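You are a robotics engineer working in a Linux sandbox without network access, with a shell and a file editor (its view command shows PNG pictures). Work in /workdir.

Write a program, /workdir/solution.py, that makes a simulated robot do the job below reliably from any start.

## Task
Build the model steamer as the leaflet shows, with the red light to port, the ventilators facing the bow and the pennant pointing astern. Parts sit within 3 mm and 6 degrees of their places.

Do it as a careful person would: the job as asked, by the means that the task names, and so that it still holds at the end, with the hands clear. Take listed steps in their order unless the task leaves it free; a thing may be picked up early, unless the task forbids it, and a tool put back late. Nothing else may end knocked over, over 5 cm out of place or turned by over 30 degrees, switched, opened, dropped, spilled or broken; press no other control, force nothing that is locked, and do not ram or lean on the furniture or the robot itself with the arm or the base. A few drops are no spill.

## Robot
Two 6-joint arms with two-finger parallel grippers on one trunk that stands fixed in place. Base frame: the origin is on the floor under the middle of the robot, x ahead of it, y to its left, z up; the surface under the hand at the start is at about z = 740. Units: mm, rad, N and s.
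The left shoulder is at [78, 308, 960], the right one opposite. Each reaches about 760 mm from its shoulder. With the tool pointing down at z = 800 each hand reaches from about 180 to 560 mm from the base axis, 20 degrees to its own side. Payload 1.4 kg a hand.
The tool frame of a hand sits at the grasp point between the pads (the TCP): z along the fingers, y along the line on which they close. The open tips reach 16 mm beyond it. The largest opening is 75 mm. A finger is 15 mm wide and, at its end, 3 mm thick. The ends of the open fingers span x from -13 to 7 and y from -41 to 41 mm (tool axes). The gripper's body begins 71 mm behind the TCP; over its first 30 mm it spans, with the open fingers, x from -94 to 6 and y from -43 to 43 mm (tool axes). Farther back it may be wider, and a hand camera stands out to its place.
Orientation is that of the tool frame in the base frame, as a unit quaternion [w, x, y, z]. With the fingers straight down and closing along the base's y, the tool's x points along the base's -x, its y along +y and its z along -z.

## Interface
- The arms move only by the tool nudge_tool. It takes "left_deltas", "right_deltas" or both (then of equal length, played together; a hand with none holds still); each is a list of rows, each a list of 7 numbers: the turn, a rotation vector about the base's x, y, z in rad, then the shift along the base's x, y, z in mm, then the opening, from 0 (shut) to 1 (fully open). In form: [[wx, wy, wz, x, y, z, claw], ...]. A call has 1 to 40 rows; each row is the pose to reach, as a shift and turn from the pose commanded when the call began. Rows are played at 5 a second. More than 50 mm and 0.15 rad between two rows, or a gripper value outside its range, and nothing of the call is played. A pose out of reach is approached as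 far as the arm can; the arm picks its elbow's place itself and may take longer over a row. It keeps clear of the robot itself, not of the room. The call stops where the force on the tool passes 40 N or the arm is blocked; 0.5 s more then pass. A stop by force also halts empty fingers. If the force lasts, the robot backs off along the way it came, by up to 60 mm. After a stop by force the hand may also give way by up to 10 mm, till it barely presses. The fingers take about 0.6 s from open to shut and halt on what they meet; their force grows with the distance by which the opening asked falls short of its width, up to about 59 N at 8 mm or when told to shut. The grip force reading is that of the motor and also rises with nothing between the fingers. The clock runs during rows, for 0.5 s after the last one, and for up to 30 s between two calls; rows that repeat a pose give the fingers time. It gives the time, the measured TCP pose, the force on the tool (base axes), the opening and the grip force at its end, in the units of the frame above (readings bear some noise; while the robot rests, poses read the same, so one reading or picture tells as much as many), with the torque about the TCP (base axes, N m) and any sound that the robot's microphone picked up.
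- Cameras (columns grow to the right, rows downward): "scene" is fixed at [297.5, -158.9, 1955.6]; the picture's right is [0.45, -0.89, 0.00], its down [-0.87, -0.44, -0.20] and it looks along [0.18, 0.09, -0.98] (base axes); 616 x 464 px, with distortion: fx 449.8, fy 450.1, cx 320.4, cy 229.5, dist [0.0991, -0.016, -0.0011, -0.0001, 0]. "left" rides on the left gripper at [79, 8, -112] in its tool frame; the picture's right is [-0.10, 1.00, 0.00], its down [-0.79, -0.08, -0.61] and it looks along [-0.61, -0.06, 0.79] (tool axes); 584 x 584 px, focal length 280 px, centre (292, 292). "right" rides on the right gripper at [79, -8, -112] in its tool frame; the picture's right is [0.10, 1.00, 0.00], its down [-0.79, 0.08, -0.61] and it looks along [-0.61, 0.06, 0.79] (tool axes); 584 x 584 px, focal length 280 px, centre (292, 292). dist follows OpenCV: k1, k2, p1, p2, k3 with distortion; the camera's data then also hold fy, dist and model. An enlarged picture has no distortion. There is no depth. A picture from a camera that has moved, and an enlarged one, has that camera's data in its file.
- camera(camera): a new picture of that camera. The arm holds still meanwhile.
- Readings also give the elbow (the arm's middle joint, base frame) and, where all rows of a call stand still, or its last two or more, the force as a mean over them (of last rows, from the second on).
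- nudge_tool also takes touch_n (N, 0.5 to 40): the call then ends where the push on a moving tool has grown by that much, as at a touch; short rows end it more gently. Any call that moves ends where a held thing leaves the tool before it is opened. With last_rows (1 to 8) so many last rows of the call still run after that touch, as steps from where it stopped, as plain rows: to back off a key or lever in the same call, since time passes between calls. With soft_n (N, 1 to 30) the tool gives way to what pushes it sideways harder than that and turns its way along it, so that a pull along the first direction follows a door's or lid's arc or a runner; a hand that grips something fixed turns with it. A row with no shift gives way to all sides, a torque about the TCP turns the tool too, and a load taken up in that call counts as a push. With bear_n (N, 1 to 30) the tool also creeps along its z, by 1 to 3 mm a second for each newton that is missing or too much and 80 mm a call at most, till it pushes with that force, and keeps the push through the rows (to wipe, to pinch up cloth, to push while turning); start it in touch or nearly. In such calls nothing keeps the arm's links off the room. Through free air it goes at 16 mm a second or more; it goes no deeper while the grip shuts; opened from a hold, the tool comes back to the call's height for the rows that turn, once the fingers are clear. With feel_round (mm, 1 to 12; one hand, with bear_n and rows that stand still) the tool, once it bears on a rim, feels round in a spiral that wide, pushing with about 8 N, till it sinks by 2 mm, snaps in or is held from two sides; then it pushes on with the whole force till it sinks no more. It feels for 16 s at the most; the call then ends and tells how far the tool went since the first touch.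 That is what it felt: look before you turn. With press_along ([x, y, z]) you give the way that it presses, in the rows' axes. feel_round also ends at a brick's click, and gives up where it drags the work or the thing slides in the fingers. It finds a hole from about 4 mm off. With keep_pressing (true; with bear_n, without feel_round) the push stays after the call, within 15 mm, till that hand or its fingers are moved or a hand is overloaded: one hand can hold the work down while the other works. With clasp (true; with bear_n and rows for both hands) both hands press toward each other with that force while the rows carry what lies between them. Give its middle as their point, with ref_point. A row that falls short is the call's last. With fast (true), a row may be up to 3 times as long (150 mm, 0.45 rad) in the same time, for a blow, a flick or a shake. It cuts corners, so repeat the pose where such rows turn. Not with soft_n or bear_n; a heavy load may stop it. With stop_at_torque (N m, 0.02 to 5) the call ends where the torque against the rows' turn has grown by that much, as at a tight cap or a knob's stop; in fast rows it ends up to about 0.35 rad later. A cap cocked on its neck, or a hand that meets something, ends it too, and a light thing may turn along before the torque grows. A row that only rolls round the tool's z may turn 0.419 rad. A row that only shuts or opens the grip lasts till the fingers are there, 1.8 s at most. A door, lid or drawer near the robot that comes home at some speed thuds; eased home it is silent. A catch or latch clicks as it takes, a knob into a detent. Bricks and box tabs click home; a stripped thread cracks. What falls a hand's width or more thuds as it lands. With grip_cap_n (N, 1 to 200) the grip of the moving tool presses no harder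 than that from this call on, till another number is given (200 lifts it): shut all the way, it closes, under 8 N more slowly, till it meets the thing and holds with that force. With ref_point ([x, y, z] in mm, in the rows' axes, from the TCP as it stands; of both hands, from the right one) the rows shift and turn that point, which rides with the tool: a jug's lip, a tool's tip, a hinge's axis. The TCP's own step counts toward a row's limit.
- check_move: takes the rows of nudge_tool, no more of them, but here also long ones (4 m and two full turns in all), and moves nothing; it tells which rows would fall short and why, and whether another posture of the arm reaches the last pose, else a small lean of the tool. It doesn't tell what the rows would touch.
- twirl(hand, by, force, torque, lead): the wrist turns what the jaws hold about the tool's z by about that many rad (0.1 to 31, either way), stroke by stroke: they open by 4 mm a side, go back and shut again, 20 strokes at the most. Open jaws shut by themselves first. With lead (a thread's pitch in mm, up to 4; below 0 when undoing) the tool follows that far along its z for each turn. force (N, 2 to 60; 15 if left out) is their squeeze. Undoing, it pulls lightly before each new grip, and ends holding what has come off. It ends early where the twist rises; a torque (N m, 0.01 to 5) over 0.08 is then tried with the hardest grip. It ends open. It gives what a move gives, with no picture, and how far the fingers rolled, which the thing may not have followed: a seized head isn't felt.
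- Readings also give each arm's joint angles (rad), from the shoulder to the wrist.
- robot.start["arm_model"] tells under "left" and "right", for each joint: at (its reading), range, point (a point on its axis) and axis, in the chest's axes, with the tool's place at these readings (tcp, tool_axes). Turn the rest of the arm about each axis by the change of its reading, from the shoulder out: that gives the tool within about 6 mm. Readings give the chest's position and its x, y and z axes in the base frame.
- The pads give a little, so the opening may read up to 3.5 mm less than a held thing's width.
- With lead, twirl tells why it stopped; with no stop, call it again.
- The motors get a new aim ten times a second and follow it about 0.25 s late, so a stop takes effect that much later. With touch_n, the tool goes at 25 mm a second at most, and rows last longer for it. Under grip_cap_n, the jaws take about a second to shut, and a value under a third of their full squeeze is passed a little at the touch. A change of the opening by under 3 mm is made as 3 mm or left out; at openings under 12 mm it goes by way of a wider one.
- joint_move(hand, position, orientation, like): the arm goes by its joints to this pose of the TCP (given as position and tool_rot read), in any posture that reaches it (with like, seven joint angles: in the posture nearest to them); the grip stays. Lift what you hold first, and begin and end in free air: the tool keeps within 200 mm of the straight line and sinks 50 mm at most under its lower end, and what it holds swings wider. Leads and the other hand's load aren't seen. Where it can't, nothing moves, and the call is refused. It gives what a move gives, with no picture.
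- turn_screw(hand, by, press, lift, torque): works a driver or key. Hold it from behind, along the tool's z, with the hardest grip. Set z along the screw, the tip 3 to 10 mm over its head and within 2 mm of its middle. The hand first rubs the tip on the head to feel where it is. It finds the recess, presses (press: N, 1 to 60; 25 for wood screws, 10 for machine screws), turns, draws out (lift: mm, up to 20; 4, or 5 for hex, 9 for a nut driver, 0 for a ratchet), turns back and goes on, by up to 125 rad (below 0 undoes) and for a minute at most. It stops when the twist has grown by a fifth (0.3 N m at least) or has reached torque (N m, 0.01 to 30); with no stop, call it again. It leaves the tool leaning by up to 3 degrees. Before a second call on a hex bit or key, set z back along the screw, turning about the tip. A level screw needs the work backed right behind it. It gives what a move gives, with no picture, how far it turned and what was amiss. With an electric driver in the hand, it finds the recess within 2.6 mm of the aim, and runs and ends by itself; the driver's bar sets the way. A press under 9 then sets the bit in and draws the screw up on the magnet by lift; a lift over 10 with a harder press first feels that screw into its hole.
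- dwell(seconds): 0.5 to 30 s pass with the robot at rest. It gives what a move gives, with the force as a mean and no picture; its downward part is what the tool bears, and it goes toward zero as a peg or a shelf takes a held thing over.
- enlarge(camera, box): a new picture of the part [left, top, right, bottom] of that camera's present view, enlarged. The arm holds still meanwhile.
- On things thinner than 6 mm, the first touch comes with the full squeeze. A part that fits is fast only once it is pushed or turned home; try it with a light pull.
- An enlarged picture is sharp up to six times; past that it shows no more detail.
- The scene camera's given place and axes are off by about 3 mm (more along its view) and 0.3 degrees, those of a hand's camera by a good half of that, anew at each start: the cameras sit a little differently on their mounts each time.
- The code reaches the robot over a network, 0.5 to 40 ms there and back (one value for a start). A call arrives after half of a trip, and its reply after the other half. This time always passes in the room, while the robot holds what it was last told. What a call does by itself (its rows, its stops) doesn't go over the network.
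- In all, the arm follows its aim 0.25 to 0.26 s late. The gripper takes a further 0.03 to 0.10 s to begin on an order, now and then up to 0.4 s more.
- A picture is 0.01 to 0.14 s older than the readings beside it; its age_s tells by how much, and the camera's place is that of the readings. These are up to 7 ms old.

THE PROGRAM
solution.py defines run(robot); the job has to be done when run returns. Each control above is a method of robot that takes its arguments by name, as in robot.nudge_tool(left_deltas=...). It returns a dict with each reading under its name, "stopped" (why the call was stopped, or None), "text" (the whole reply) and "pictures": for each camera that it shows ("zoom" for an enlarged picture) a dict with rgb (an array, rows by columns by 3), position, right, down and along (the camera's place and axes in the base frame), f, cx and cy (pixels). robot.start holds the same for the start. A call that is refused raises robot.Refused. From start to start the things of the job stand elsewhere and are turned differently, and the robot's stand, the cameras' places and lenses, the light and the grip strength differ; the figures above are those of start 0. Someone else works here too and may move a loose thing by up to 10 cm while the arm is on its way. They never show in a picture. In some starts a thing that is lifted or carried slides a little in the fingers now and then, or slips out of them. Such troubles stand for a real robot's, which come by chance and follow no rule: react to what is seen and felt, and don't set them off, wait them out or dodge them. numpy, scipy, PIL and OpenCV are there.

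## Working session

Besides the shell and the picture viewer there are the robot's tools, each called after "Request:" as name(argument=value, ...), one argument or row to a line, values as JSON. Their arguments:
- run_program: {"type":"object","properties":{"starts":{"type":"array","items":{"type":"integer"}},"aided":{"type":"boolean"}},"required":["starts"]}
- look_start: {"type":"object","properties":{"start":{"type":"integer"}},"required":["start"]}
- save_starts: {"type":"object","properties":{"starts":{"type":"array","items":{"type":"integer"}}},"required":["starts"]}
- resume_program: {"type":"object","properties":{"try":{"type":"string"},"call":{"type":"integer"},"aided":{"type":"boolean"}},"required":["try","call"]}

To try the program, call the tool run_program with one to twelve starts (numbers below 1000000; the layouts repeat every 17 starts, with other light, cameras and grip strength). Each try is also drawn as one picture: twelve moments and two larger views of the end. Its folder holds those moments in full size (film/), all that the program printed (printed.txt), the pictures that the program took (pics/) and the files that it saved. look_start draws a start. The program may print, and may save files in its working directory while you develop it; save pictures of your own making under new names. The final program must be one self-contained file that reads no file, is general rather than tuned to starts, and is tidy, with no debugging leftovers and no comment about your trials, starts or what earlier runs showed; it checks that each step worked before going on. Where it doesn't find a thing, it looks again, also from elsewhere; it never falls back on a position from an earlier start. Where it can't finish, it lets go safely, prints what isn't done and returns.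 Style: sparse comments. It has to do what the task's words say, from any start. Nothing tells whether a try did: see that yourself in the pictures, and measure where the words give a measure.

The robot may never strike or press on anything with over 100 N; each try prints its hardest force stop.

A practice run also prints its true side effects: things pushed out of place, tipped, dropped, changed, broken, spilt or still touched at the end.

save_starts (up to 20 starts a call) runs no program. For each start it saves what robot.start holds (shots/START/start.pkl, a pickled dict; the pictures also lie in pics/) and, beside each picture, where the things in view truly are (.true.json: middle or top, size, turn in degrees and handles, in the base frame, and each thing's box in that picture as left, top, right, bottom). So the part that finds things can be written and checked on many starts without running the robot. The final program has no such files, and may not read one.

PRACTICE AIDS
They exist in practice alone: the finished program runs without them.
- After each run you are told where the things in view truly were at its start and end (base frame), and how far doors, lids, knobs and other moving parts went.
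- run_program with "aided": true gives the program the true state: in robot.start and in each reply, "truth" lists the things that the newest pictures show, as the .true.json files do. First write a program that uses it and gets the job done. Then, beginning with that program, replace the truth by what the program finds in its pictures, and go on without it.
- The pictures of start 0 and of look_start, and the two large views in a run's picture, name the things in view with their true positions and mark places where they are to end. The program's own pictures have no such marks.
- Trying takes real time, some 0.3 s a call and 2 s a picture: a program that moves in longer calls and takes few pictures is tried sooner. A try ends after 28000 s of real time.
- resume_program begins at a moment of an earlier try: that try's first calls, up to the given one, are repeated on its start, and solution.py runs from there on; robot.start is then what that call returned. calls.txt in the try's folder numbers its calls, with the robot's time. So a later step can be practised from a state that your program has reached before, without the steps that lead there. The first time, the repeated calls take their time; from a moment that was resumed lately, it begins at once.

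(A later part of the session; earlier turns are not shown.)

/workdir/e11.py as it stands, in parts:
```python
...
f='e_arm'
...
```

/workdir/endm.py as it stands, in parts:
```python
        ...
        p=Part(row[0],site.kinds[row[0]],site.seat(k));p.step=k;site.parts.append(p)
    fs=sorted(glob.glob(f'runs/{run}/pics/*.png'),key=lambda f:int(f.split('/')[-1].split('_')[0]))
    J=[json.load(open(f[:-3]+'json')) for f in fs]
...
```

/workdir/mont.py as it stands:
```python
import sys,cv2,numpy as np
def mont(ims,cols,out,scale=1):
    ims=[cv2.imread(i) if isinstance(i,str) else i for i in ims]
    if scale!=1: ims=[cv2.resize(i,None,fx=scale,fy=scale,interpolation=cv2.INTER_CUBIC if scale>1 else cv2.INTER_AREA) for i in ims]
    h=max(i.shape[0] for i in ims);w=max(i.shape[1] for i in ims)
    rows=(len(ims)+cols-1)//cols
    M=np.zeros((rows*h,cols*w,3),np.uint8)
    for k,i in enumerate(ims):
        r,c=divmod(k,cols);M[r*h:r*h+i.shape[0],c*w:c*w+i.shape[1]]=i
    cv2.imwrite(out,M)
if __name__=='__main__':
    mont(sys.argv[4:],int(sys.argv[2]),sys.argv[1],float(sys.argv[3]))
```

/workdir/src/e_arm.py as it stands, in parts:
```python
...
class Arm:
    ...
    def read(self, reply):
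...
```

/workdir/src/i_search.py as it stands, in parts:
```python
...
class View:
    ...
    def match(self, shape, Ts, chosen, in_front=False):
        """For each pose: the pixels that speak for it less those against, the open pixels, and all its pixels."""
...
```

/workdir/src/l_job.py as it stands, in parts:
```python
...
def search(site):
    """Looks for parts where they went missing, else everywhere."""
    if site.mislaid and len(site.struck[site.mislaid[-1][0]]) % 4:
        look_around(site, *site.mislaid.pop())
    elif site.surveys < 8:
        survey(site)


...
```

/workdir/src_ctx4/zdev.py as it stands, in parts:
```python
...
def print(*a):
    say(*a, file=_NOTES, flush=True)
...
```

View /workdir/v/m.png

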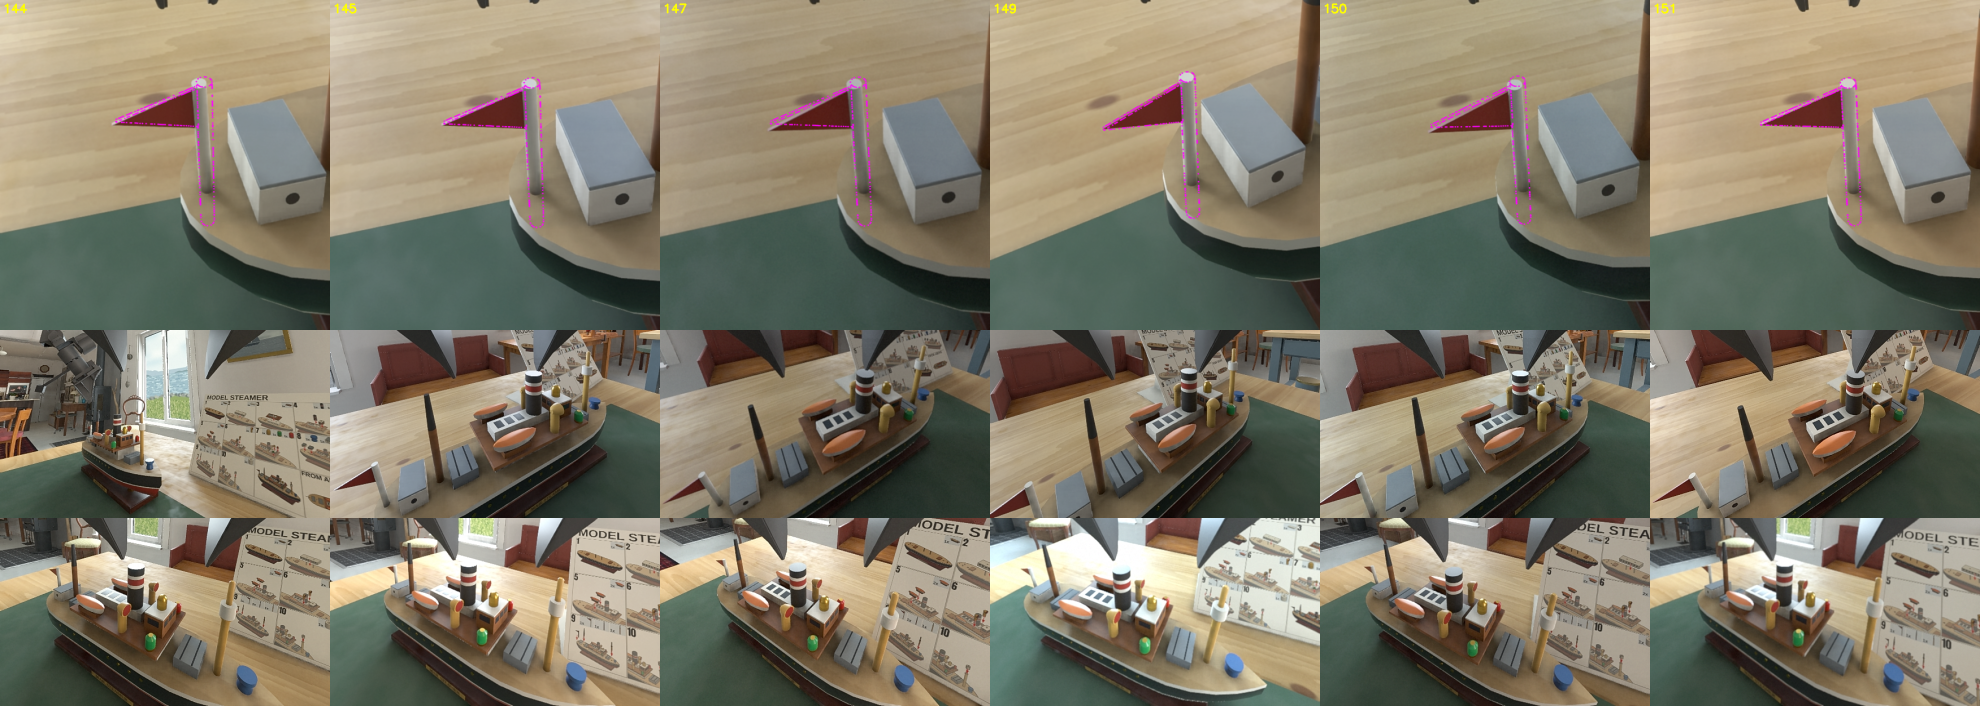

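Request:
run_program(
  starts=[143,146,148,152,153,156],
  aided=false,
)

```text
start 143: the program ran to its end; ended at 1183 s after 715 calls; force stops 0; side effects: none; picture: runs/032_start143/film.png
truly, at the start (base frame, mm): long saloon middle [360.0, 205.0, 764.0], turned -90.0 degrees; boat deck middle [440.0, -360.0, 768.0], turned -90.0 degrees; wheelhouse middle [561.0, 315.0, 765.0], turned -60.0 degrees; stern cabin middle [365.0, 47.0, 761.0], turned 155.0 degrees; funnel middle [447.0, 368.0, 774.0], turned -19.0 degrees; brass binnacle middle [469.0, 113.0, 760.0], turned -38.0 degrees; capstan middle [426.0, 138.0, 759.0], turned -103.0 degrees; red side light middle [661.0, -383.0, 746.0], turned 92.0 degrees; cowl ventilator middle [588.0, -350.0, 772.0], turned -87.0 degrees; lifeboat middle [363.0, -239.0, 761.0], turned 4.0 degrees; hatch cover middle [452.0, -228.0, 758.0], turned 121.0 degrees; green side light middle [495.0, -545.0, 749.0], turned 53.0 degrees; cowl ventilator middle [537.0, -415.0, 772.0], turned -180.0 degrees; lifeboat middle [339.0, -161.0, 761.0], turned 157.0 degrees; hatch cover middle [451.0, -135.0, 758.0], turned -75.0 degrees; foremast middle [340.0, -310.0, 826.0], turned -90.0 degrees
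truly, at the end (base frame, mm): long saloon middle [580.0, -75.0, 849.0], turned -90.0 degrees; boat deck middle [580.0, -75.0, 881.0], turned -90.0 degrees; wheelhouse middle [580.0, -138.0, 887.0], turned 90.0 degrees; stern cabin middle [365.0, 47.0, 761.0], turned 155.0 degrees; funnel middle [580.0, -89.0, 917.0], turned 85.0 degrees; brass binnacle middle [469.0, 113.0, 760.0], turned -39.0 degrees; capstan middle [426.0, 138.0, 759.0], turned -103.0 degrees; red side light middle [661.0, -383.0, 746.0], turned 92.0 degrees; cowl ventilator middle [588.0, -350.0, 772.0], turned -87.0 degrees; lifeboat middle [618.0, -28.0, 879.0], turned 91.0 degrees; hatch cover middle [452.0, -228.0, 758.0], turned 121.0 degrees; green side light middle [495.0, -545.0, 749.0], turned 53.0 degrees; cowl ventilator middle [537.0, -415.0, 772.0], turned 180.0 degrees; lifeboat middle [684.0, -158.0, 751.0], turned 27.0 degrees; hatch cover middle [451.0, -135.0, 758.0], turned -75.0 degrees; foremast middle [340.0, -310.0, 826.0], turned -90.0 degrees
Not in place: lifeboat, ventilator, ventilator, red light, green light, binnacle, capstan, hatch cover, hatch cover, stern cabin, foremast, mainmast, flagstaff, lamp

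start 146: the program ran to its end; ended at 1176 s after 786 calls; force stops 0; side effects: none; picture: runs/032_start146/film.png
truly, at the start (base frame, mm): long saloon middle [360.0, 305.0, 764.0], turned -90.0 degrees; boat deck middle [440.0, -260.0, 768.0], turned -90.0 degrees; wheelhouse middle [632.0, 343.0, 769.0], turned 73.0 degrees; stern cabin middle [370.0, 185.0, 761.0], turned 104.0 degrees; funnel middle [716.0, 369.0, 774.0], turned -59.0 degrees; brass binnacle middle [396.0, 84.0, 760.0], turned -22.0 degrees; capstan middle [448.0, 203.0, 759.0], turned 176.0 degrees; red side light middle [487.0, -34.0, 759.0], turned 121.0 degrees; cowl ventilator middle [430.0, -369.0, 762.0], turned -111.0 degrees; lifeboat middle [348.0, -14.0, 761.0], turned -162.0 degrees; hatch cover middle [436.0, -83.0, 758.0], turned 164.0 degrees; green side light middle [542.0, -439.0, 749.0], turned -119.0 degrees; cowl ventilator middle [574.0, -263.0, 772.0], turned -129.0 degrees; lifeboat middle [304.0, 118.0, 749.0], turned 90.0 degrees; hatch cover middle [332.0, -80.0, 758.0], turned -61.0 degrees; foremast middle [340.0, -210.0, 826.0], turned -90.0 degrees
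truly, at the end (base frame, mm): long saloon middle [580.0, 25.0, 849.0], turned -90.0 degrees; boat deck middle [580.0, 25.0, 881.0], turned -90.0 degrees; wheelhouse middle [580.0, -38.0, 887.0], turned 90.0 degrees; stern cabin middle [580.0, 198.0, 846.0], turned 90.0 degrees; funnel middle [580.0, 11.0, 917.0], turned -81.0 degrees; brass binnacle middle [580.0, -38.0, 908.0], turned 44.0 degrees; capstan middle [580.0, -158.0, 844.0], turned 82.0 degrees; red side light middle [621.0, -47.0, 877.0], turned 107.0 degrees; cowl ventilator middle [542.0, 2.0, 890.0], turned -91.0 degrees; lifeboat middle [618.0, 72.0, 879.0], turned -90.0 degrees; hatch cover middle [580.0, 138.0, 843.0], turned -90.0 degrees; green side light middle [539.0, -47.0, 877.0], turned -163.0 degrees; cowl ventilator middle [618.0, 2.0, 890.0], turned -91.0 degrees; lifeboat middle [542.0, 72.0, 879.0], turned -89.0 degrees; hatch cover middle [580.0, -88.0, 843.0], turned 90.0 degrees; foremast middle [580.0, -125.0, 889.0], turned -25.0 degrees
The steamer is built.

start 148: the program ran to its end; ended at 1353 s after 881 calls; force stops 0; side effects: none; picture: runs/032_start148/film.png
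truly, at the start (base frame, mm): long saloon middle [410.0, 305.0, 764.0], turned -90.0 degrees; boat deck middle [490.0, -260.0, 768.0], turned -90.0 degrees; wheelhouse middle [553.0, 376.0, 769.0], turned 59.0 degrees; stern cabin middle [414.0, 186.0, 761.0], turned -66.0 degrees; funnel middle [601.0, 437.0, 753.0], turned 5.0 degrees; brass binnacle middle [558.0, 218.0, 760.0], turned 171.0 degrees; capstan middle [635.0, 287.0, 759.0], turned 45.0 degrees; red side light middle [415.0, -162.0, 759.0], turned -28.0 degrees; cowl ventilator middle [645.0, -292.0, 772.0], turned -51.0 degrees; lifeboat middle [442.0, 89.0, 761.0], turned -115.0 degrees; hatch cover middle [361.0, -93.0, 757.0], turned 165.0 degrees; green side light middle [520.0, -447.0, 749.0], turned 76.0 degrees; cowl ventilator middle [587.0, -315.0, 772.0], turned -180.0 degrees; lifeboat middle [502.0, -99.0, 761.0], turned 87.0 degrees; hatch cover middle [380.0, 111.0, 758.0], turned 89.0 degrees; foremast middle [390.0, -210.0, 826.0], turned -90.0 degrees
truly, at the end (base frame, mm): long saloon middle [630.0, 25.0, 849.0], turned 90.0 degrees; boat deck middle [630.0, 25.0, 881.0], turned -90.0 degrees; wheelhouse middle [631.0, -38.0, 887.0], turned -90.0 degrees; stern cabin middle [631.0, 198.0, 846.0], turned -90.0 degrees; funnel middle [630.0, 11.0, 917.0], turned -80.0 degrees; brass binnacle middle [631.0, -38.0, 908.0], turned 101.0 degrees; capstan middle [630.0, -158.0, 844.0], turned 81.0 degrees; red side light middle [672.0, -46.0, 877.0], turned 95.0 degrees; cowl ventilator middle [593.0, 2.0, 890.0], turned -94.0 degrees; lifeboat middle [592.0, 72.0, 879.0], turned -90.0 degrees; hatch cover middle [631.0, 138.0, 843.0], turned -90.0 degrees; green side light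 middle [590.0, -47.0, 877.0], turned 65.0 degrees; cowl ventilator middle [669.0, 3.0, 890.0], turned -89.0 degrees; lifeboat middle [668.0, 73.0, 879.0], turned 90.0 degrees; hatch cover middle [630.0, -88.0, 843.0], turned 90.0 degrees; foremast middle [630.0, -125.0, 889.0], turned -56.0 degrees
The steamer is built.

start 152: the program ran to its end; ended at 1287 s after 842 calls; force stops 0; side effects: none; picture: runs/032_start152/film.png
truly, at the start (base frame, mm): long saloon middle [310.0, 155.0, 764.0], turned -90.0 degrees; boat deck middle [390.0, -410.0, 768.0], turned -90.0 degrees; wheelhouse middle [621.0, 186.0, 764.0], turned -38.0 degrees; stern cabin middle [379.0, 132.0, 761.0], turned 165.0 degrees; funnel middle [628.0, 311.0, 774.0], turned -1.0 degrees; brass binnacle middle [573.0, 124.0, 760.0], turned -162.0 degrees; capstan middle [475.0, 145.0, 759.0], turned -90.0 degrees; red side light middle [562.0, -376.0, 759.0], turned -48.0 degrees; cowl ventilator middle [487.0, -405.0, 772.0], turned 180.0 degrees; lifeboat middle [433.0, -186.0, 761.0], turned 91.0 degrees; hatch cover middle [287.0, -23.0, 758.0], turned 61.0 degrees; green side light middle [648.0, -445.0, 749.0], turned 110.0 degrees; cowl ventilator middle [475.0, -439.0, 772.0], turned 131.0 degrees; lifeboat middle [407.0, 73.0, 761.0], turned -163.0 degrees; hatch cover middle [330.0, -116.0, 758.0], turned -82.0 degrees; foremast middle [290.0, -360.0, 826.0], turned -90.0 degrees
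truly, at the end (base frame, mm): long saloon middle [530.0, -125.0, 849.0], turned -90.0 degrees; boat deck middle [530.0, -125.0, 881.0], turned -90.0 degrees; wheelhouse middle [529.0, -188.0, 887.0], turned -91.0 degrees; stern cabin middle [530.0, 48.0, 846.0], turned -90.0 degrees; funnel middle [530.0, -139.0, 917.0], turned -11.0 degrees; brass binnacle middle [529.0, -188.0, 908.0], turned -106.0 degrees; capstan middle [530.0, -308.0, 844.0], turned 179.0 degrees; red side light middle [570.0, -197.0, 877.0], turned -36.0 degrees; cowl ventilator middle [567.0, -148.0, 890.0], turned -91.0 degrees; lifeboat middle [568.0, -78.0, 879.0], turned 90.0 degrees; hatch cover middle [530.0, -238.0, 843.0], turned -90.0 degrees; green side light middle [488.0, -197.0, 877.0], turned 83.0 degrees; cowl ventilator middle [492.0, -148.0, 890.0], turned -91.0 degrees; lifeboat middle [492.0, -78.0, 879.0], turned -90.0 degrees; hatch cover middle [530.0, -12.0, 843.0], turned -90.0 degrees; foremast middle [530.0, -275.0, 889.0], turned 150.0 degrees
The steamer is built.

start 153: the program ran to its end; ended at 1376 s after 922 calls; force stops 0; side effects: none; picture: runs/032_start153/film.png
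truly, at the start (base frame, mm): long saloon middle [384.0, 247.0, 764.0], turned 47.0 degrees; boat deck middle [440.0, -360.0, 768.0], turned -90.0 degrees; wheelhouse middle [539.0, 388.0, 759.0], turned 3.0 degrees; stern cabin middle [466.0, 117.0, 761.0], turned 74.0 degrees; funnel middle [626.0, 358.0, 774.0], turned -105.0 degrees; brass binnacle middle [561.0, 220.0, 760.0], turned 176.0 degrees; capstan middle [641.0, 214.0, 759.0], turned 83.0 degrees; red side light middle [640.0, -380.0, 759.0], turned -72.0 degrees; cowl ventilator middle [534.0, -374.0, 772.0], turned -53.0 degrees; lifeboat middle [396.0, 19.0, 761.0], turned -101.0 degrees; hatch cover middle [353.0, 111.0, 758.0], turned 10.0 degrees; green side light middle [545.0, -484.0, 749.0], turned 107.0 degrees; cowl ventilator middle [531.0, -442.0, 772.0], turned 147.0 degrees; lifeboat middle [408.0, -158.0, 761.0], turned -180.0 degrees; hatch cover middle [368.0, -57.0, 758.0], turned -83.0 degrees; foremast middle [340.0, -310.0, 826.0], turned -90.0 degrees
truly, at the end (base frame, mm): long saloon middle [580.0, -75.0, 849.0], turned 90.0 degrees; boat deck middle [580.0, -75.0, 881.0], turned -90.0 degrees; wheelhouse middle [581.0, -138.0, 887.0], turned -89.0 degrees; stern cabin middle [581.0, 98.0, 846.0], turned 90.0 degrees; funnel middle [580.0, -89.0, 917.0], turned -84.0 degrees; brass binnacle middle [581.0, -138.0, 908.0], turned 19.0 degrees; capstan middle [580.0, -258.0, 844.0], turned 85.0 degrees; red side light middle [621.0, -147.0, 877.0], turned 23.0 degrees; cowl ventilator middle [542.0, -98.0, 890.0], turned -88.0 degrees; lifeboat middle [618.0, -28.0, 879.0], turned -89.0 degrees; hatch cover middle [580.0, -188.0, 843.0], turned -90.0 degrees; green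 side light middle [539.0, -147.0, 877.0], turned 106.0 degrees; cowl ventilator middle [618.0, -98.0, 890.0], turned -94.0 degrees; lifeboat middle [542.0, -29.0, 879.0], turned 90.0 degrees; hatch cover middle [580.0, 38.0, 843.0], turned -90.0 degrees; foremast middle [580.0, -225.0, 889.0], turned 43.0 degrees
The steamer is built.

start 156: the program ran to its end; ended at 1405 s after 937 calls; force stops 0; side effects: none; picture: runs/032_start156/film.png
truly, at the start (base frame, mm): long saloon middle [380.0, 228.0, 764.0], turned -139.0 degrees; boat deck middle [440.0, -360.0, 768.0], turned -90.0 degrees; wheelhouse middle [442.0, 353.0, 759.0], turned -57.0 degrees; stern cabin middle [489.0, 112.0, 761.0], turned -95.0 degrees; funnel middle [679.0, 335.0, 774.0], turned 44.0 degrees; brass binnacle middle [559.0, 191.0, 760.0], turned 164.0 degrees; capstan middle [641.0, 201.0, 759.0], turned 93.0 degrees; red side light middle [431.0, -225.0, 759.0], turned 151.0 degrees; cowl ventilator middle [564.0, -414.0, 772.0], turned 40.0 degrees; lifeboat middle [321.0, -164.0, 761.0], turned -34.0 degrees; hatch cover middle [480.0, -176.0, 758.0], turned -145.0 degrees; green side light middle [591.0, -448.0, 759.0], turned -92.0 degrees; cowl ventilator middle [521.0, -433.0, 772.0], turned -164.0 degrees; lifeboat middle [378.0, -36.0, 761.0], turned 160.0 degrees; hatch cover middle [397.0, -162.0, 758.0], turned -71.0 degrees; foremast middle [340.0, -310.0, 826.0], turned -90.0 degrees
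truly, at the end (base frame, mm): long saloon middle [580.0, -75.0, 849.0], turned -90.0 degrees; boat deck middle [580.0, -75.0, 881.0], turned -90.0 degrees; wheelhouse middle [580.0, -138.0, 887.0], turned 90.0 degrees; stern cabin middle [580.0, 98.0, 846.0], turned -90.0 degrees; funnel middle [580.0, -89.0, 917.0], turned 45.0 degrees; brass binnacle middle [580.0, -139.0, 908.0], turned 124.0 degrees; capstan middle [580.0, -258.0, 844.0], turned 49.0 degrees; red side light middle [621.0, -147.0, 877.0], turned 53.0 degrees; cowl ventilator middle [542.0, -98.0, 890.0], turned -90.0 degrees; lifeboat middle [542.0, -28.0, 879.0], turned 90.0 degrees; hatch cover middle [580.0, -188.0, 843.0], turned 90.0 degrees; green side light middle [539.0, -147.0, 877.0], turned -115.0 degrees; cowl ventilator middle [618.0, -98.0, 890.0], turned -90.0 degrees; lifeboat middle [617.0, -28.0, 879.0], turned 90.0 degrees; hatch cover middle [580.0, 38.0, 843.0], turned -89.0 degrees; foremast middle [580.0, -225.0, 889.0], turned 102.0 degrees
The steamer is built.
```

```bash
cd /workdir && awk '{printf "%s:%s:%s ", $1,$2,substr($4,1,3)} NR%16==0{print ""}' runs/032_start143/calls.txt | sed -n 11,45p | cut -c1-260; grep -vc "nudge_tool$\|camera$\|enlarge$" runs/032_start143/calls.txt; grep -v "nudge_tool$\|camera$\|enlarge$" runs/032_start143/calls.txt | head
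```

```text
161:258.2:nud 162:260.5:nud 163:260.5:cam 164:260.6:enl 165:266.9:nud 166:269.6:nud 167:269.6:cam 168:269.6:enl 169:271.9:nud 170:273.6:nud 171:274.5:nud 172:277.7:nud 173:284.8:nud 174:285.9:nud 175:286.9:nud 176:291.5:nud 
177:291.5:cam 178:291.5:enl 179:294.5:nud 180:296.8:nud 181:297.7:nud 182:300.0:nud 183:300.0:cam 184:300.1:enl 185:304.3:nud 186:304.4:cam 187:304.4:enl 188:304.7:cam 189:304.7:enl 190:307.2:nud 191:307.2:cam 192:307.2:enl 
193:307.5:enl 194:309.2:nud 195:313.7:nud 196:313.7:cam 197:313.7:enl 198:314.0:enl 199:315.3:nud 200:318.4:nud 201:318.4:cam 202:318.4:enl 203:318.7:enl 204:323.2:nud 205:323.2:cam 206:323.2:enl 207:325.9:nud 208:327.2:nud 
209:329.5:nud 210:330.8:nud 211:333.1:nud 212:333.1:cam 213:333.1:enl 214:340.3:nud 215:340.3:cam 216:340.3:enl 217:340.6:enl 218:343.9:nud 219:345.0:nud 220:345.8:joi 221:350.7:nud 222:351.8:nud 223:351.8:cam 224:351.9:enl 
225:354.4:nud 226:356.7:nud 227:358.0:nud 228:359.5:nud 229:360.7:nud 230:361.8:nud 231:366.6:nud 232:367.5:nud 233:368.4:joi 234:371.4:nud 235:372.5:nud 236:372.5:cam 237:372.5:enl 238:372.5:enl 239:372.8:enl 240:383.4:nud 
241:384.3:nud 242:386.8:nud 243:386.8:cam 244:386.9:enl 245:389.9:nud 246:391.2:nud 247:393.5:nud 248:394.8:nud 249:395.7:nud 250:398.1:nud 251:398.1:cam 252:398.1:enl 253:406.9:nud 254:406.9:cam 255:406.9:enl 256:409.0:nud 
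257:410.4:nud 258:412.3:nud 259:413.2:nud 260:416.3:nud 261:421.8:nud 262:421.9:cam 263:421.9:enl 264:425.0:nud 265:427.3:nud 266:428.8:nud 267:431.1:nud 268:431.1:cam 269:431.1:enl 270:437.6:nud 271:438.6:nud 272:438.6:cam 
273:438.6:enl 274:439.0:cam 275:439.0:enl 276:441.8:nud 277:441.8:cam 278:441.8:enl 279:442.2:enl 280:443.9:nud 281:448.2:nud 282:448.2:cam 283:448.2:enl 284:448.7:enl 285:450.0:nud 286:453.1:nud 287:453.1:cam 288:453.1:enl 
289:453.5:enl 290:458.5:nud 291:459.4:nud 292:462.7:nud 293:463.4:nud 294:463.4:cam 295:463.4:enl 296:463.4:enl 297:463.9:enl 298:469.4:nud 299:469.5:cam 300:469.5:enl 301:469.5:enl 302:470.0:enl 303:476.6:nud 304:476.7:cam 
305:476.7:enl 306:476.7:enl 307:477.2:enl 308:488.4:nud 309:493.3:nud 310:493.3:cam 311:493.3:enl 312:493.3:enl 313:493.9:enl 314:505.1:nud 315:505.1:cam 316:505.2:enl 317:505.2:enl 318:505.2:enl 319:510.3:nud 320:512.4:nud 
321:512.4:cam 322:512.4:enl 323:512.5:enl 324:517.1:nud 325:517.1:cam 326:517.1:enl 327:517.2:enl 328:520.7:nud 329:520.7:cam 330:520.7:enl 331:520.8:enl 332:523.5:nud 333:523.6:cam 334:523.6:enl 335:523.6:enl 336:527.0:nud 
337:527.0:cam 338:527.0:enl 339:527.0:enl 340:530.5:nud 341:530.5:cam 342:530.5:enl 343:530.6:enl 344:535.8:nud 345:540.6:nud 346:540.6:cam 347:540.7:enl 348:540.7:enl 349:546.0:nud 350:546.0:cam 351:546.0:enl 352:546.1:enl 
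353:549.5:nud 354:549.5:cam 355:549.5:enl 356:549.6:enl 357:552.2:nud 358:552.2:cam 359:552.2:enl 360:552.2:enl 361:555.0:nud 362:555.0:cam 363:555.1:enl 364:555.1:enl 365:558.5:nud 366:558.5:cam 367:558.5:enl 368:558.6:enl 
369:592.7:nud 370:592.7:cam 371:592.7:enl 372:592.7:enl 373:592.8:enl 374:597.7:nud 375:597.8:cam 376:597.8:enl 377:597.8:enl 378:600.9:nud 379:600.9:cam 380:601.0:enl 381:601.0:enl 382:603.5:nud 383:603.5:cam 384:603.5:enl 
385:603.6:enl 386:607.0:nud 387:607.1:cam 388:607.1:enl 389:607.1:enl 390:612.7:nud 391:616.7:nud 392:616.7:cam 393:616.7:enl 394:616.7:enl 395:619.8:nud 396:619.9:cam 397:619.9:enl 398:619.9:enl 399:622.3:nud 400:622.3:cam 
401:622.3:enl 402:622.3:enl 403:625.5:nud 404:625.5:cam 405:625.5:enl 406:625.6:enl 407:659.7:nud 408:660.6:nud 409:665.6:nud 410:665.6:cam 411:665.6:enl 412:671.2:nud 413:672.1:nud 414:676.8:nud 415:676.8:cam 416:676.9:enl 
417:676.9:enl 418:677.2:enl 419:684.7:nud 420:684.7:cam 421:684.7:enl 422:684.8:enl 423:685.1:enl 424:696.7:nud 425:696.7:cam 426:696.7:enl 427:696.7:enl 428:697.1:enl 429:709.3:nud 430:710.6:nud 431:715.7:nud 432:715.7:cam 
433:715.7:enl 434:715.8:enl 435:716.1:enl 436:729.8:nud 437:729.8:cam 438:729.8:enl 439:729.8:enl 440:729.8:enl 441:734.8:nud 442:737.0:nud 443:737.0:cam 444:737.0:enl 445:737.0:enl 446:741.6:nud 447:741.6:cam 448:741.6:enl 
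449:741.6:enl 450:745.1:nud 451:745.2:cam 452:745.2:enl 453:745.2:enl 454:747.9:nud 455:747.9:cam 456:747.9:enl 457:748.0:enl 458:751.5:nud 459:751.5:cam 460:751.5:enl 461:751.5:enl 462:755.0:nud 463:755.0:cam 464:755.0:enl 
465:755.0:enl 466:760.3:nud 467:765.0:nud 468:765.0:cam 469:765.1:enl 470:765.1:enl 471:770.4:nud 472:770.4:cam 473:770.4:enl 474:770.4:enl 475:773.8:nud 476:773.9:cam 477:773.9:enl 478:773.9:enl 479:776.5:nud 480:776.5:cam 
481:776.5:enl 482:776.5:enl 483:779.1:nud 484:779.2:cam 485:779.2:enl 486:779.2:enl 487:782.6:nud 488:782.6:cam 489:782.6:enl 490:782.7:enl 491:816.8:nud 492:816.8:cam 493:816.8:enl 494:816.8:enl 495:816.9:enl 496:821.9:nud 
497:821.9:cam 498:821.9:enl 499:821.9:enl 500:824.9:nud 501:824.9:cam 502:824.9:enl 503:825.0:enl 504:827.5:nud 505:827.5:cam 506:827.6:enl 507:827.6:enl 508:830.9:nud 509:830.9:cam 510:830.9:enl 511:830.9:enl 512:836.6:nud 
513:840.5:nud 514:840.6:cam 515:840.6:enl 516:840.6:enl 517:843.8:nud 518:843.8:cam 519:843.8:enl 520:843.8:enl 521:846.2:nud 522:846.2:cam 523:846.2:enl 524:846.3:enl 525:849.5:nud 526:849.5:cam 527:849.5:enl 528:849.5:enl 
529:883.8:nud 530:883.8:cam 531:883.9:enl 532:883.9:enl 533:883.9:enl 534:888.9:nud 535:891.0:nud 536:891.1:cam 537:891.1:enl 538:891.1:enl 539:895.7:nud 540:895.7:cam 541:895.7:enl 542:895.7:enl 543:899.2:nud 544:899.2:cam 
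545:899.2:enl 546:899.3:enl 547:901.9:nud 548:901.9:cam 549:902.0:enl 550:902.0:enl 551:905.2:nud 552:905.3:cam 553:905.3:enl 554:905.3:enl 555:908.7:nud 556:908.7:cam 557:908.8:enl 558:908.8:enl 559:914.0:nud 560:918.8:nud 
561:918.8:cam 562:918.8:enl 563:918.8:enl 564:924.1:nud 565:924.1:cam 566:924.1:enl 567:924.2:enl 568:927.5:nud 569:927.5:cam 570:927.5:enl 571:927.6:enl 572:930.1:nud 573:930.1:cam 574:930.2:enl 575:930.2:enl 576:932.8:nud 
577:932.8:cam 578:932.8:enl 579:932.9:enl 580:936.3:nud 581:936.3:cam 582:936.3:enl 583:936.3:enl 584:969.8:nud 585:969.8:cam 586:969.9:enl 587:969.9:enl 588:969.9:enl 589:974.9:nud 590:975.0:cam 591:975.0:enl 592:975.0:enl 
593:978.0:nud 594:978.0:cam 595:978.0:enl 596:978.0:enl 597:980.5:nud 598:980.6:cam 599:980.6:enl 600:980.6:enl 601:983.9:nud 602:984.0:cam 603:984.0:enl 604:984.0:enl 605:989.8:nud 606:993.8:nud 607:993.8:cam 608:993.8:enl 
609:993.8:enl 610:997.0:nud 611:997.1:cam 612:997.1:enl 613:997.1:enl 614:999.5:nud 615:999.5:cam 616:999.5:enl 617:999.5:enl 618:1002.7:nud 619:1002.7:cam 620:1002.7:enl 621:1002.8:enl 622:1037.1:nud 623:1037.1:cam 624:1037.1:enl 
625:1037.1:enl 626:1037.2:enl 627:1042.2:nud 628:1044.3:nud 629:1044.3:cam 630:1044.3:enl 631:1044.4:enl 632:1048.9:nud 633:1048.9:cam 634:1048.9:enl 635:1049.0:enl 636:1052.6:nud 637:1052.6:cam 638:1052.6:enl 639:1052.6:enl 640:1055.3:nud 
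641:1055.4:cam 642:1055.4:enl 643:1055.4:enl 644:1059.0:nud 645:1059.0:cam 646:1059.0:enl 647:1059.0:enl 648:1062.4:nud 649:1062.4:cam 650:1062.5:enl 651:1062.5:enl 652:1067.7:nud 653:1072.7:nud 654:1072.7:cam 655:1072.7:enl 656:1072.7:enl 
657:1078.0:nud 658:1078.0:cam 659:1078.0:enl 660:1078.0:enl 661:1081.5:nud 662:1081.5:cam 663:1081.5:enl 664:1081.5:enl 665:1084.2:nud 666:1084.2:cam 667:1084.2:enl 668:1084.3:enl 669:1086.9:nud 670:1086.9:cam 671:1086.9:enl 672:1086.9:enl 
673:1090.3:nud 674:1090.3:cam 675:1090.3:enl 676:1090.4:enl 677:1124.1:nud 678:1129.2:nud 679:1129.2:cam 680:1129.3:enl 681:1129.7:cam 682:1129.8:enl 683:1134.0:nud 684:1137.7:nud 685:1137.7:cam 686:1137.7:enl 687:1138.3:cam 688:1138.3:enl 
689:1142.7:nud 690:1146.2:nud 691:1146.2:cam 692:1146.2:enl 693:1146.7:cam 694:1146.7:enl 695:1150.8:nud 696:1154.5:nud 697:1154.6:cam 698:1154.6:enl 699:1155.0:cam 700:1155.1:enl 701:1159.5:nud 702:1163.0:nud 703:1163.0:cam 704:1163.0:enl 
705:1163.5:cam 706:1163.5:enl 707:1167.7:nud 708:1171.4:nud 709:1171.4:cam 710:1171.5:enl 711:1171.9:cam 712:1172.0:enl 713:1177.4:nud 714:1178.3:nud 715:1182.6:nud 
4
1 2.0 s joint_move
3 6.1 s joint_move
220 345.8 s joint_move
233 368.4 s joint_move
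```

View /workdir/runs/032_start143/film.png

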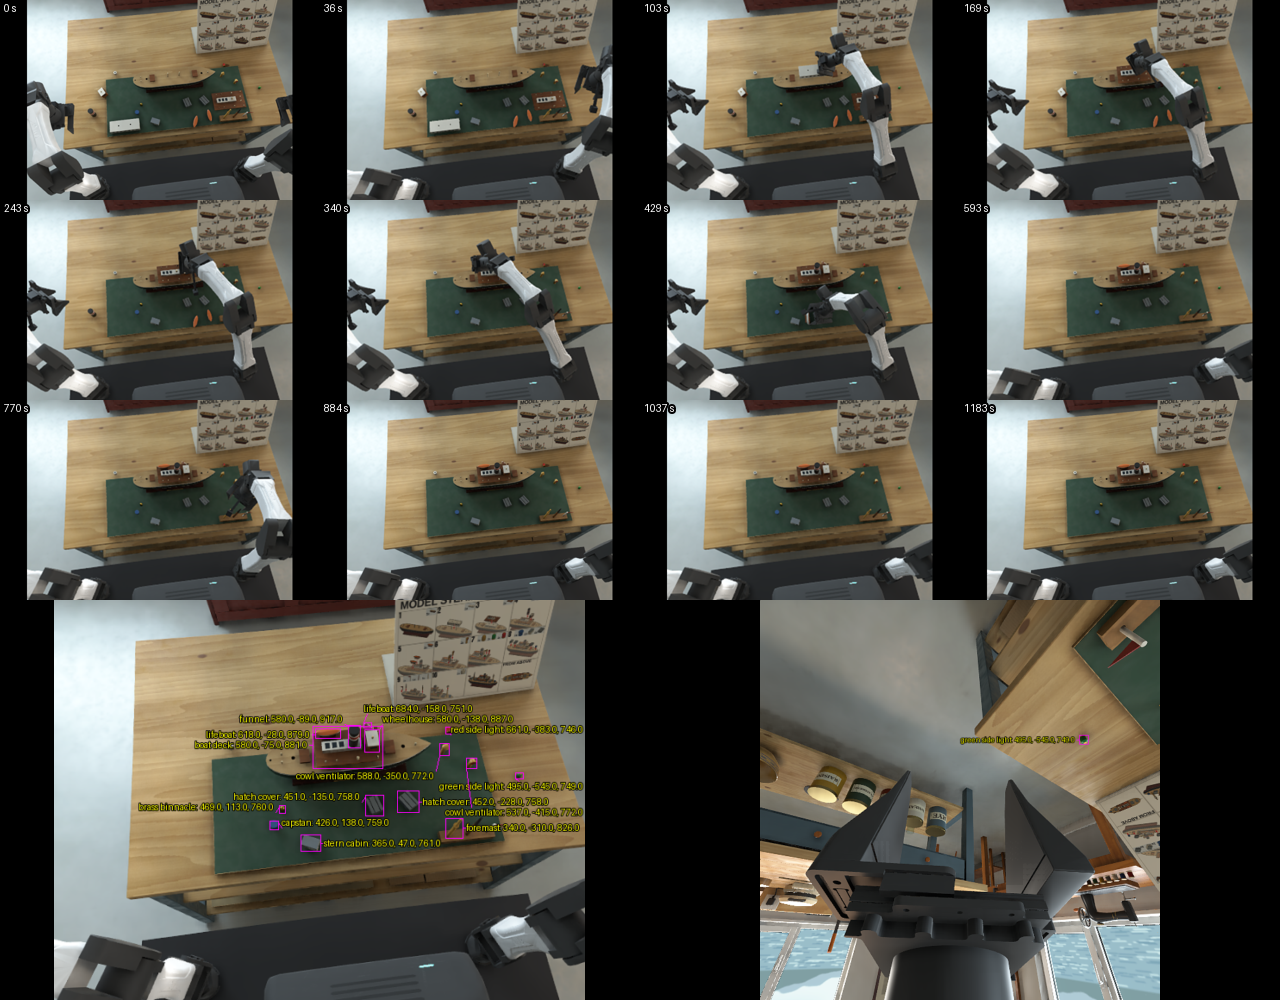

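```bash
cd /workdir && export OMP_NUM_THREADS=1 && cat > cp.py <<'E'
"pictures of a final-build run by call number: cp.py RUN SIZE COLS N N.."
import sys,glob,json,cv2,numpy as np
from mont import mont
run=sys.argv[1]
calls=[l.split() for l in open(f'runs/{run}/calls.txt')]
ns=[int(c[0]) for c in calls if c[3] in('camera','enlarge')]
fs=sorted([p for p in glob.glob(f'runs/{run}/pics/*.png') if '/000_' not in p],key=lambda f:int(f.split('/')[-1].split('_')[0]))
assert len(fs)==len(ns),(len(fs),len(ns))
F=dict(zip(ns,fs))
if __name__=='__main__':
    ims=[]
    for n in map(int,sys.argv[4:]):
        im=cv2.imread(F[n]);im=im[::-1,::-1] if im.shape[0]==im.shape[1] else im
        im=cv2.resize((255*(im/255.)**.8).astype('u1'),(int(sys.argv[2]),)*2,interpolation=cv2.INTER_AREA);cv2.putText(im,str(n),(5,22),0,.7,(0,255,255),2);ims.append(im)
    mont(ims,int(sys.argv[3]),'v/m.png',1.0)
E
python3 cp.py 032_start143 400 5 206 213 216 217 223 224 236 237 238 239
```

```text
(no output)
```

View /workdir/v/m.png

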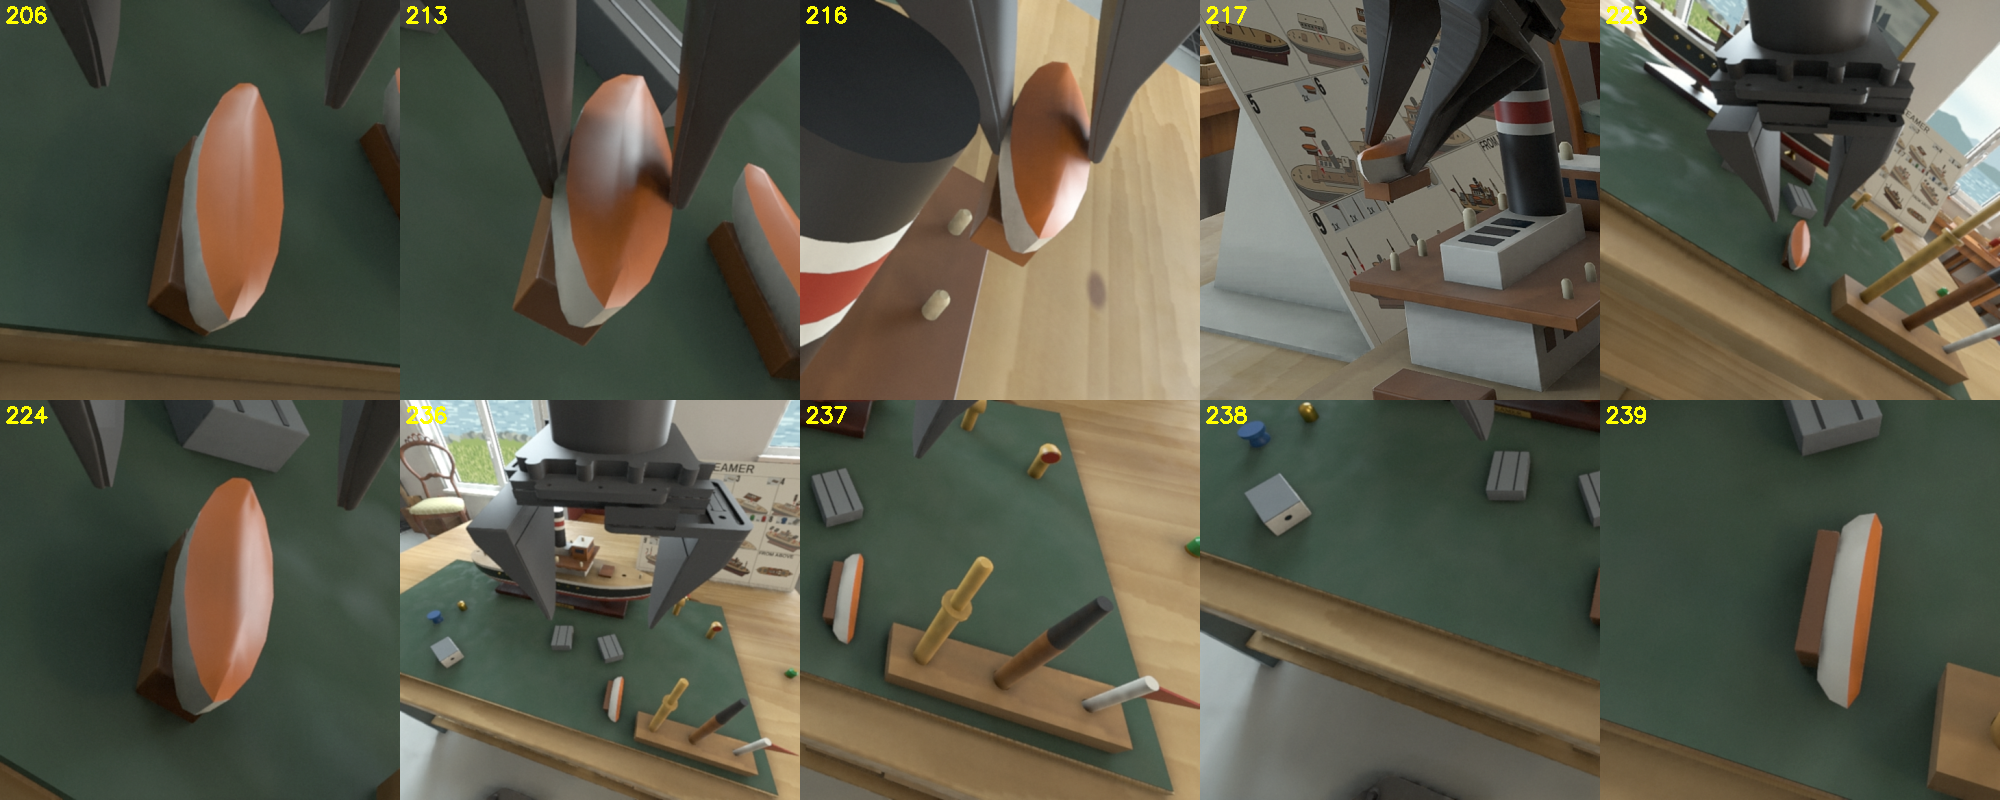

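```bash
cd /workdir && export OMP_NUM_THREADS=1 OPENBLAS_NUM_THREADS=1 && python3 - <<'E'
import glob,re,collections
tot=collections.Counter();bad=collections.Counter()
for f in sorted(glob.glob('runs/0[23]*/notes.txt')):
    L=open(f).read().split('\n');out=[]
    for i,l in enumerate(L):
        m=re.match(r'STEP (\d+) n (\d+) pick (.*?) ([lr]) w(\d+) t(\d+)>(\d+) ln(-?\d+)',l)
        if not m: continue
        j=i+1
        while j<len(L) and ' pick ' not in L[j]: j+=1
        t='\n'.join(L[i+1:j])
        if not re.search('hold|left the|sticks',t): continue
        ev=('L' if re.search('left the',t) else '')+('S' if 'sticks' in t else '')+('s' if 'slid' in t else '')
        key=(m[3]=='lifeboat',min(abs(int(m[8]))//8*8,32));tot[key]+=1
        for c in ev: bad[key,c]+=1
        if m[3]=='lifeboat': out.append(f"{m[1]}{m[4]}:t{m[6]}>{m[7]}ln{m[8]}{ev and '*'+ev}")
    if out: print(f.split('/')[1],' '.join(out))
for k in sorted(tot): print('lifeboat' if k[0] else 'other',k[1],tot[k],{c:bad[k,c] for c in 'LSs'})
E
```

```text
023_start51 4l:t53>52ln24 5l:t54>54ln0
023_start56 4l:t27>27ln-24 5l:t37>37ln8
023_start60 4l:t37>38ln-24 5l:t31>31ln-8
023_start61 4l:t37>38ln-24 5r:t12>72ln10
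023_start63 4l:t56>55ln32 5l:t31>27ln-24
023_start67 4r:t29>29ln-16 5r:t24>24ln0
024_start70 4l:t51>50ln16 5l:t44>43ln8
024_start74 4l:t55>52ln24 5l:t49>49ln8
024_start75 4r:t39>39ln-32 5r:t34>34ln-16
024_start79 4l:t50>47ln24 5l:t39>37ln8
024_start81 4l:t52>52ln24 5l:t54>54ln0
024_start82 4l:t47>47ln24 5l:t42>43ln8 4l:t47>42ln0 4l:t47>47ln24
027_start100 4l:t52>52ln24 5l:t37>37ln8
027_start102 4l:t53>52ln24 5l:t55>54ln0
027_start103 4l:t47>42ln24 5l:t38>37ln8
027_start105 4l:t51>52ln24*s 5r:t31>31ln-8
027_start106 4l:t30>30ln-24*s 5l:t36>36ln0
027_start110 4l:t56>55ln32*S 4l:t39>39ln-32 5l:t44>44ln16
029_start119 4l:t52>52ln24 5l:t55>54ln0
029_start126 4r:t39>39ln-32 5r:t34>34ln-16
029_start127 4l:t47>47ln32*S 4l:t34>34ln-32*S 4l:t56>55ln32 5l:t44>44ln16
029_start129 4l:t30>30ln-24 5r:t12>72ln-0
029_start131 4l:t56>55ln32*L 4l:t55>55ln32*L 4l:t47>47ln32 4l:t36>36ln-32*s 4l:t55>55ln32 5r:t48>48ln-0 5l:t24>53ln-0*s
029_start135 4r:t29>29ln-16 5r:t24>24ln0
030_start137 4l:t44>42ln24 5l:t35>34ln16
030_start138 4l:t52>52ln24 5l:t44>43ln8
030_start139 4l:t54>52ln24 5r:t28>29ln-16
030_start140 4l:t29>30ln-24 5l:t36>36ln0
030_start141 4l:t26>27ln-24 5l:t37>37ln8
030_start142 4l:t52>52ln24 5l:t50>49ln8
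other 0 733 {'L': 5, 'S': 26, 's': 35}
other 8 61 {'L': 1, 'S': 0, 's': 2}
other 16 5 {'L': 0, 'S': 0, 's': 0}
other 24 4 {'L': 0, 'S': 0, 's': 0}
lifeboat 0 12 {'L': 0, 'S': 0, 's': 1}
lifeboat 8 13 {'L': 0, 'S': 0, 's': 0}
lifeboat 16 9 {'L': 0, 'S': 0, 's': 0}
lifeboat 24 23 {'L': 0, 'S': 0, 's': 2}
lifeboat 32 13 {'L': 2, 'S': 3, 's': 1}
```

```bash
cd /workdir && md5sum solution.py final_v1.py && wc -l solution.py && ls | head -80 && export OMP_NUM_THREADS=1 OPENBLAS_NUM_THREADS=1 && timeout 560 python3 endm.py 032_start146 032_start148 032_start152 032_start153 032_start156 2>&1 | tail -40
```

```text
dfe58f84413c0c61d02302a2bcd9d704  solution.py
dfe58f84413c0c61d02302a2bcd9d704  final_v1.py
2645 solution.py
ba.py
bench
build.py
cal0.pkl
cal1.pkl
cal2.pkl
colours.pkl
cp.py
ctl.py
dev.py
devold.py
dry.py
dry2.py
e1.py
e10.py
e11.py
e12.py
e13.py
e2.py
e3.py
e4.py
e5.py
e6.py
e7.py
e8.py
e9.py
ed.py
endm.py
endv.py
fake.py
fault.py
final_v1.py
finger.pkl
fl.py
k0_old.py
lib0.py
lint.py
log.pkl
mkbench.py
mkviews.py
mont.py
nf.py
notes.txt
o1.txt
o2.txt
out.pkl
par.json
pics
pmodels.py
resume.pkl
runs
shots
solution.py
src
src_ctx10
src_ctx11
src_ctx12
src_ctx13
src_ctx14
src_ctx15
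src_ctx3
src_ctx4
src_ctx5
src_ctx6
src_ctx7
src_ctx8
src_ctx9
start0
t.py
t1.py
t10.py
t100.py
t101.py
t102.py
t103.py
t104.py
t105.py
t106.py
t107.py
032_start146 hull fit 0.67; flagstaff fit 0.88 lean 0.8 turn 1.0 shift 1.1
Traceback (most recent call last):
  File "/workdir/endm.py", line 13, in <module>
    down=[i for i in wide if norm(np.array(J[i]['position'])-stern-(-135,28,165))<60][-1]
         ~~~~~~~~~~~~~~~~~~~~~~~~~~~~~~~~~~~~~~~~~~~~~~~~~~~~~~~~~~~~~~~~~~~~~~~~~~~~^^^^
IndexError: list index out of range
```

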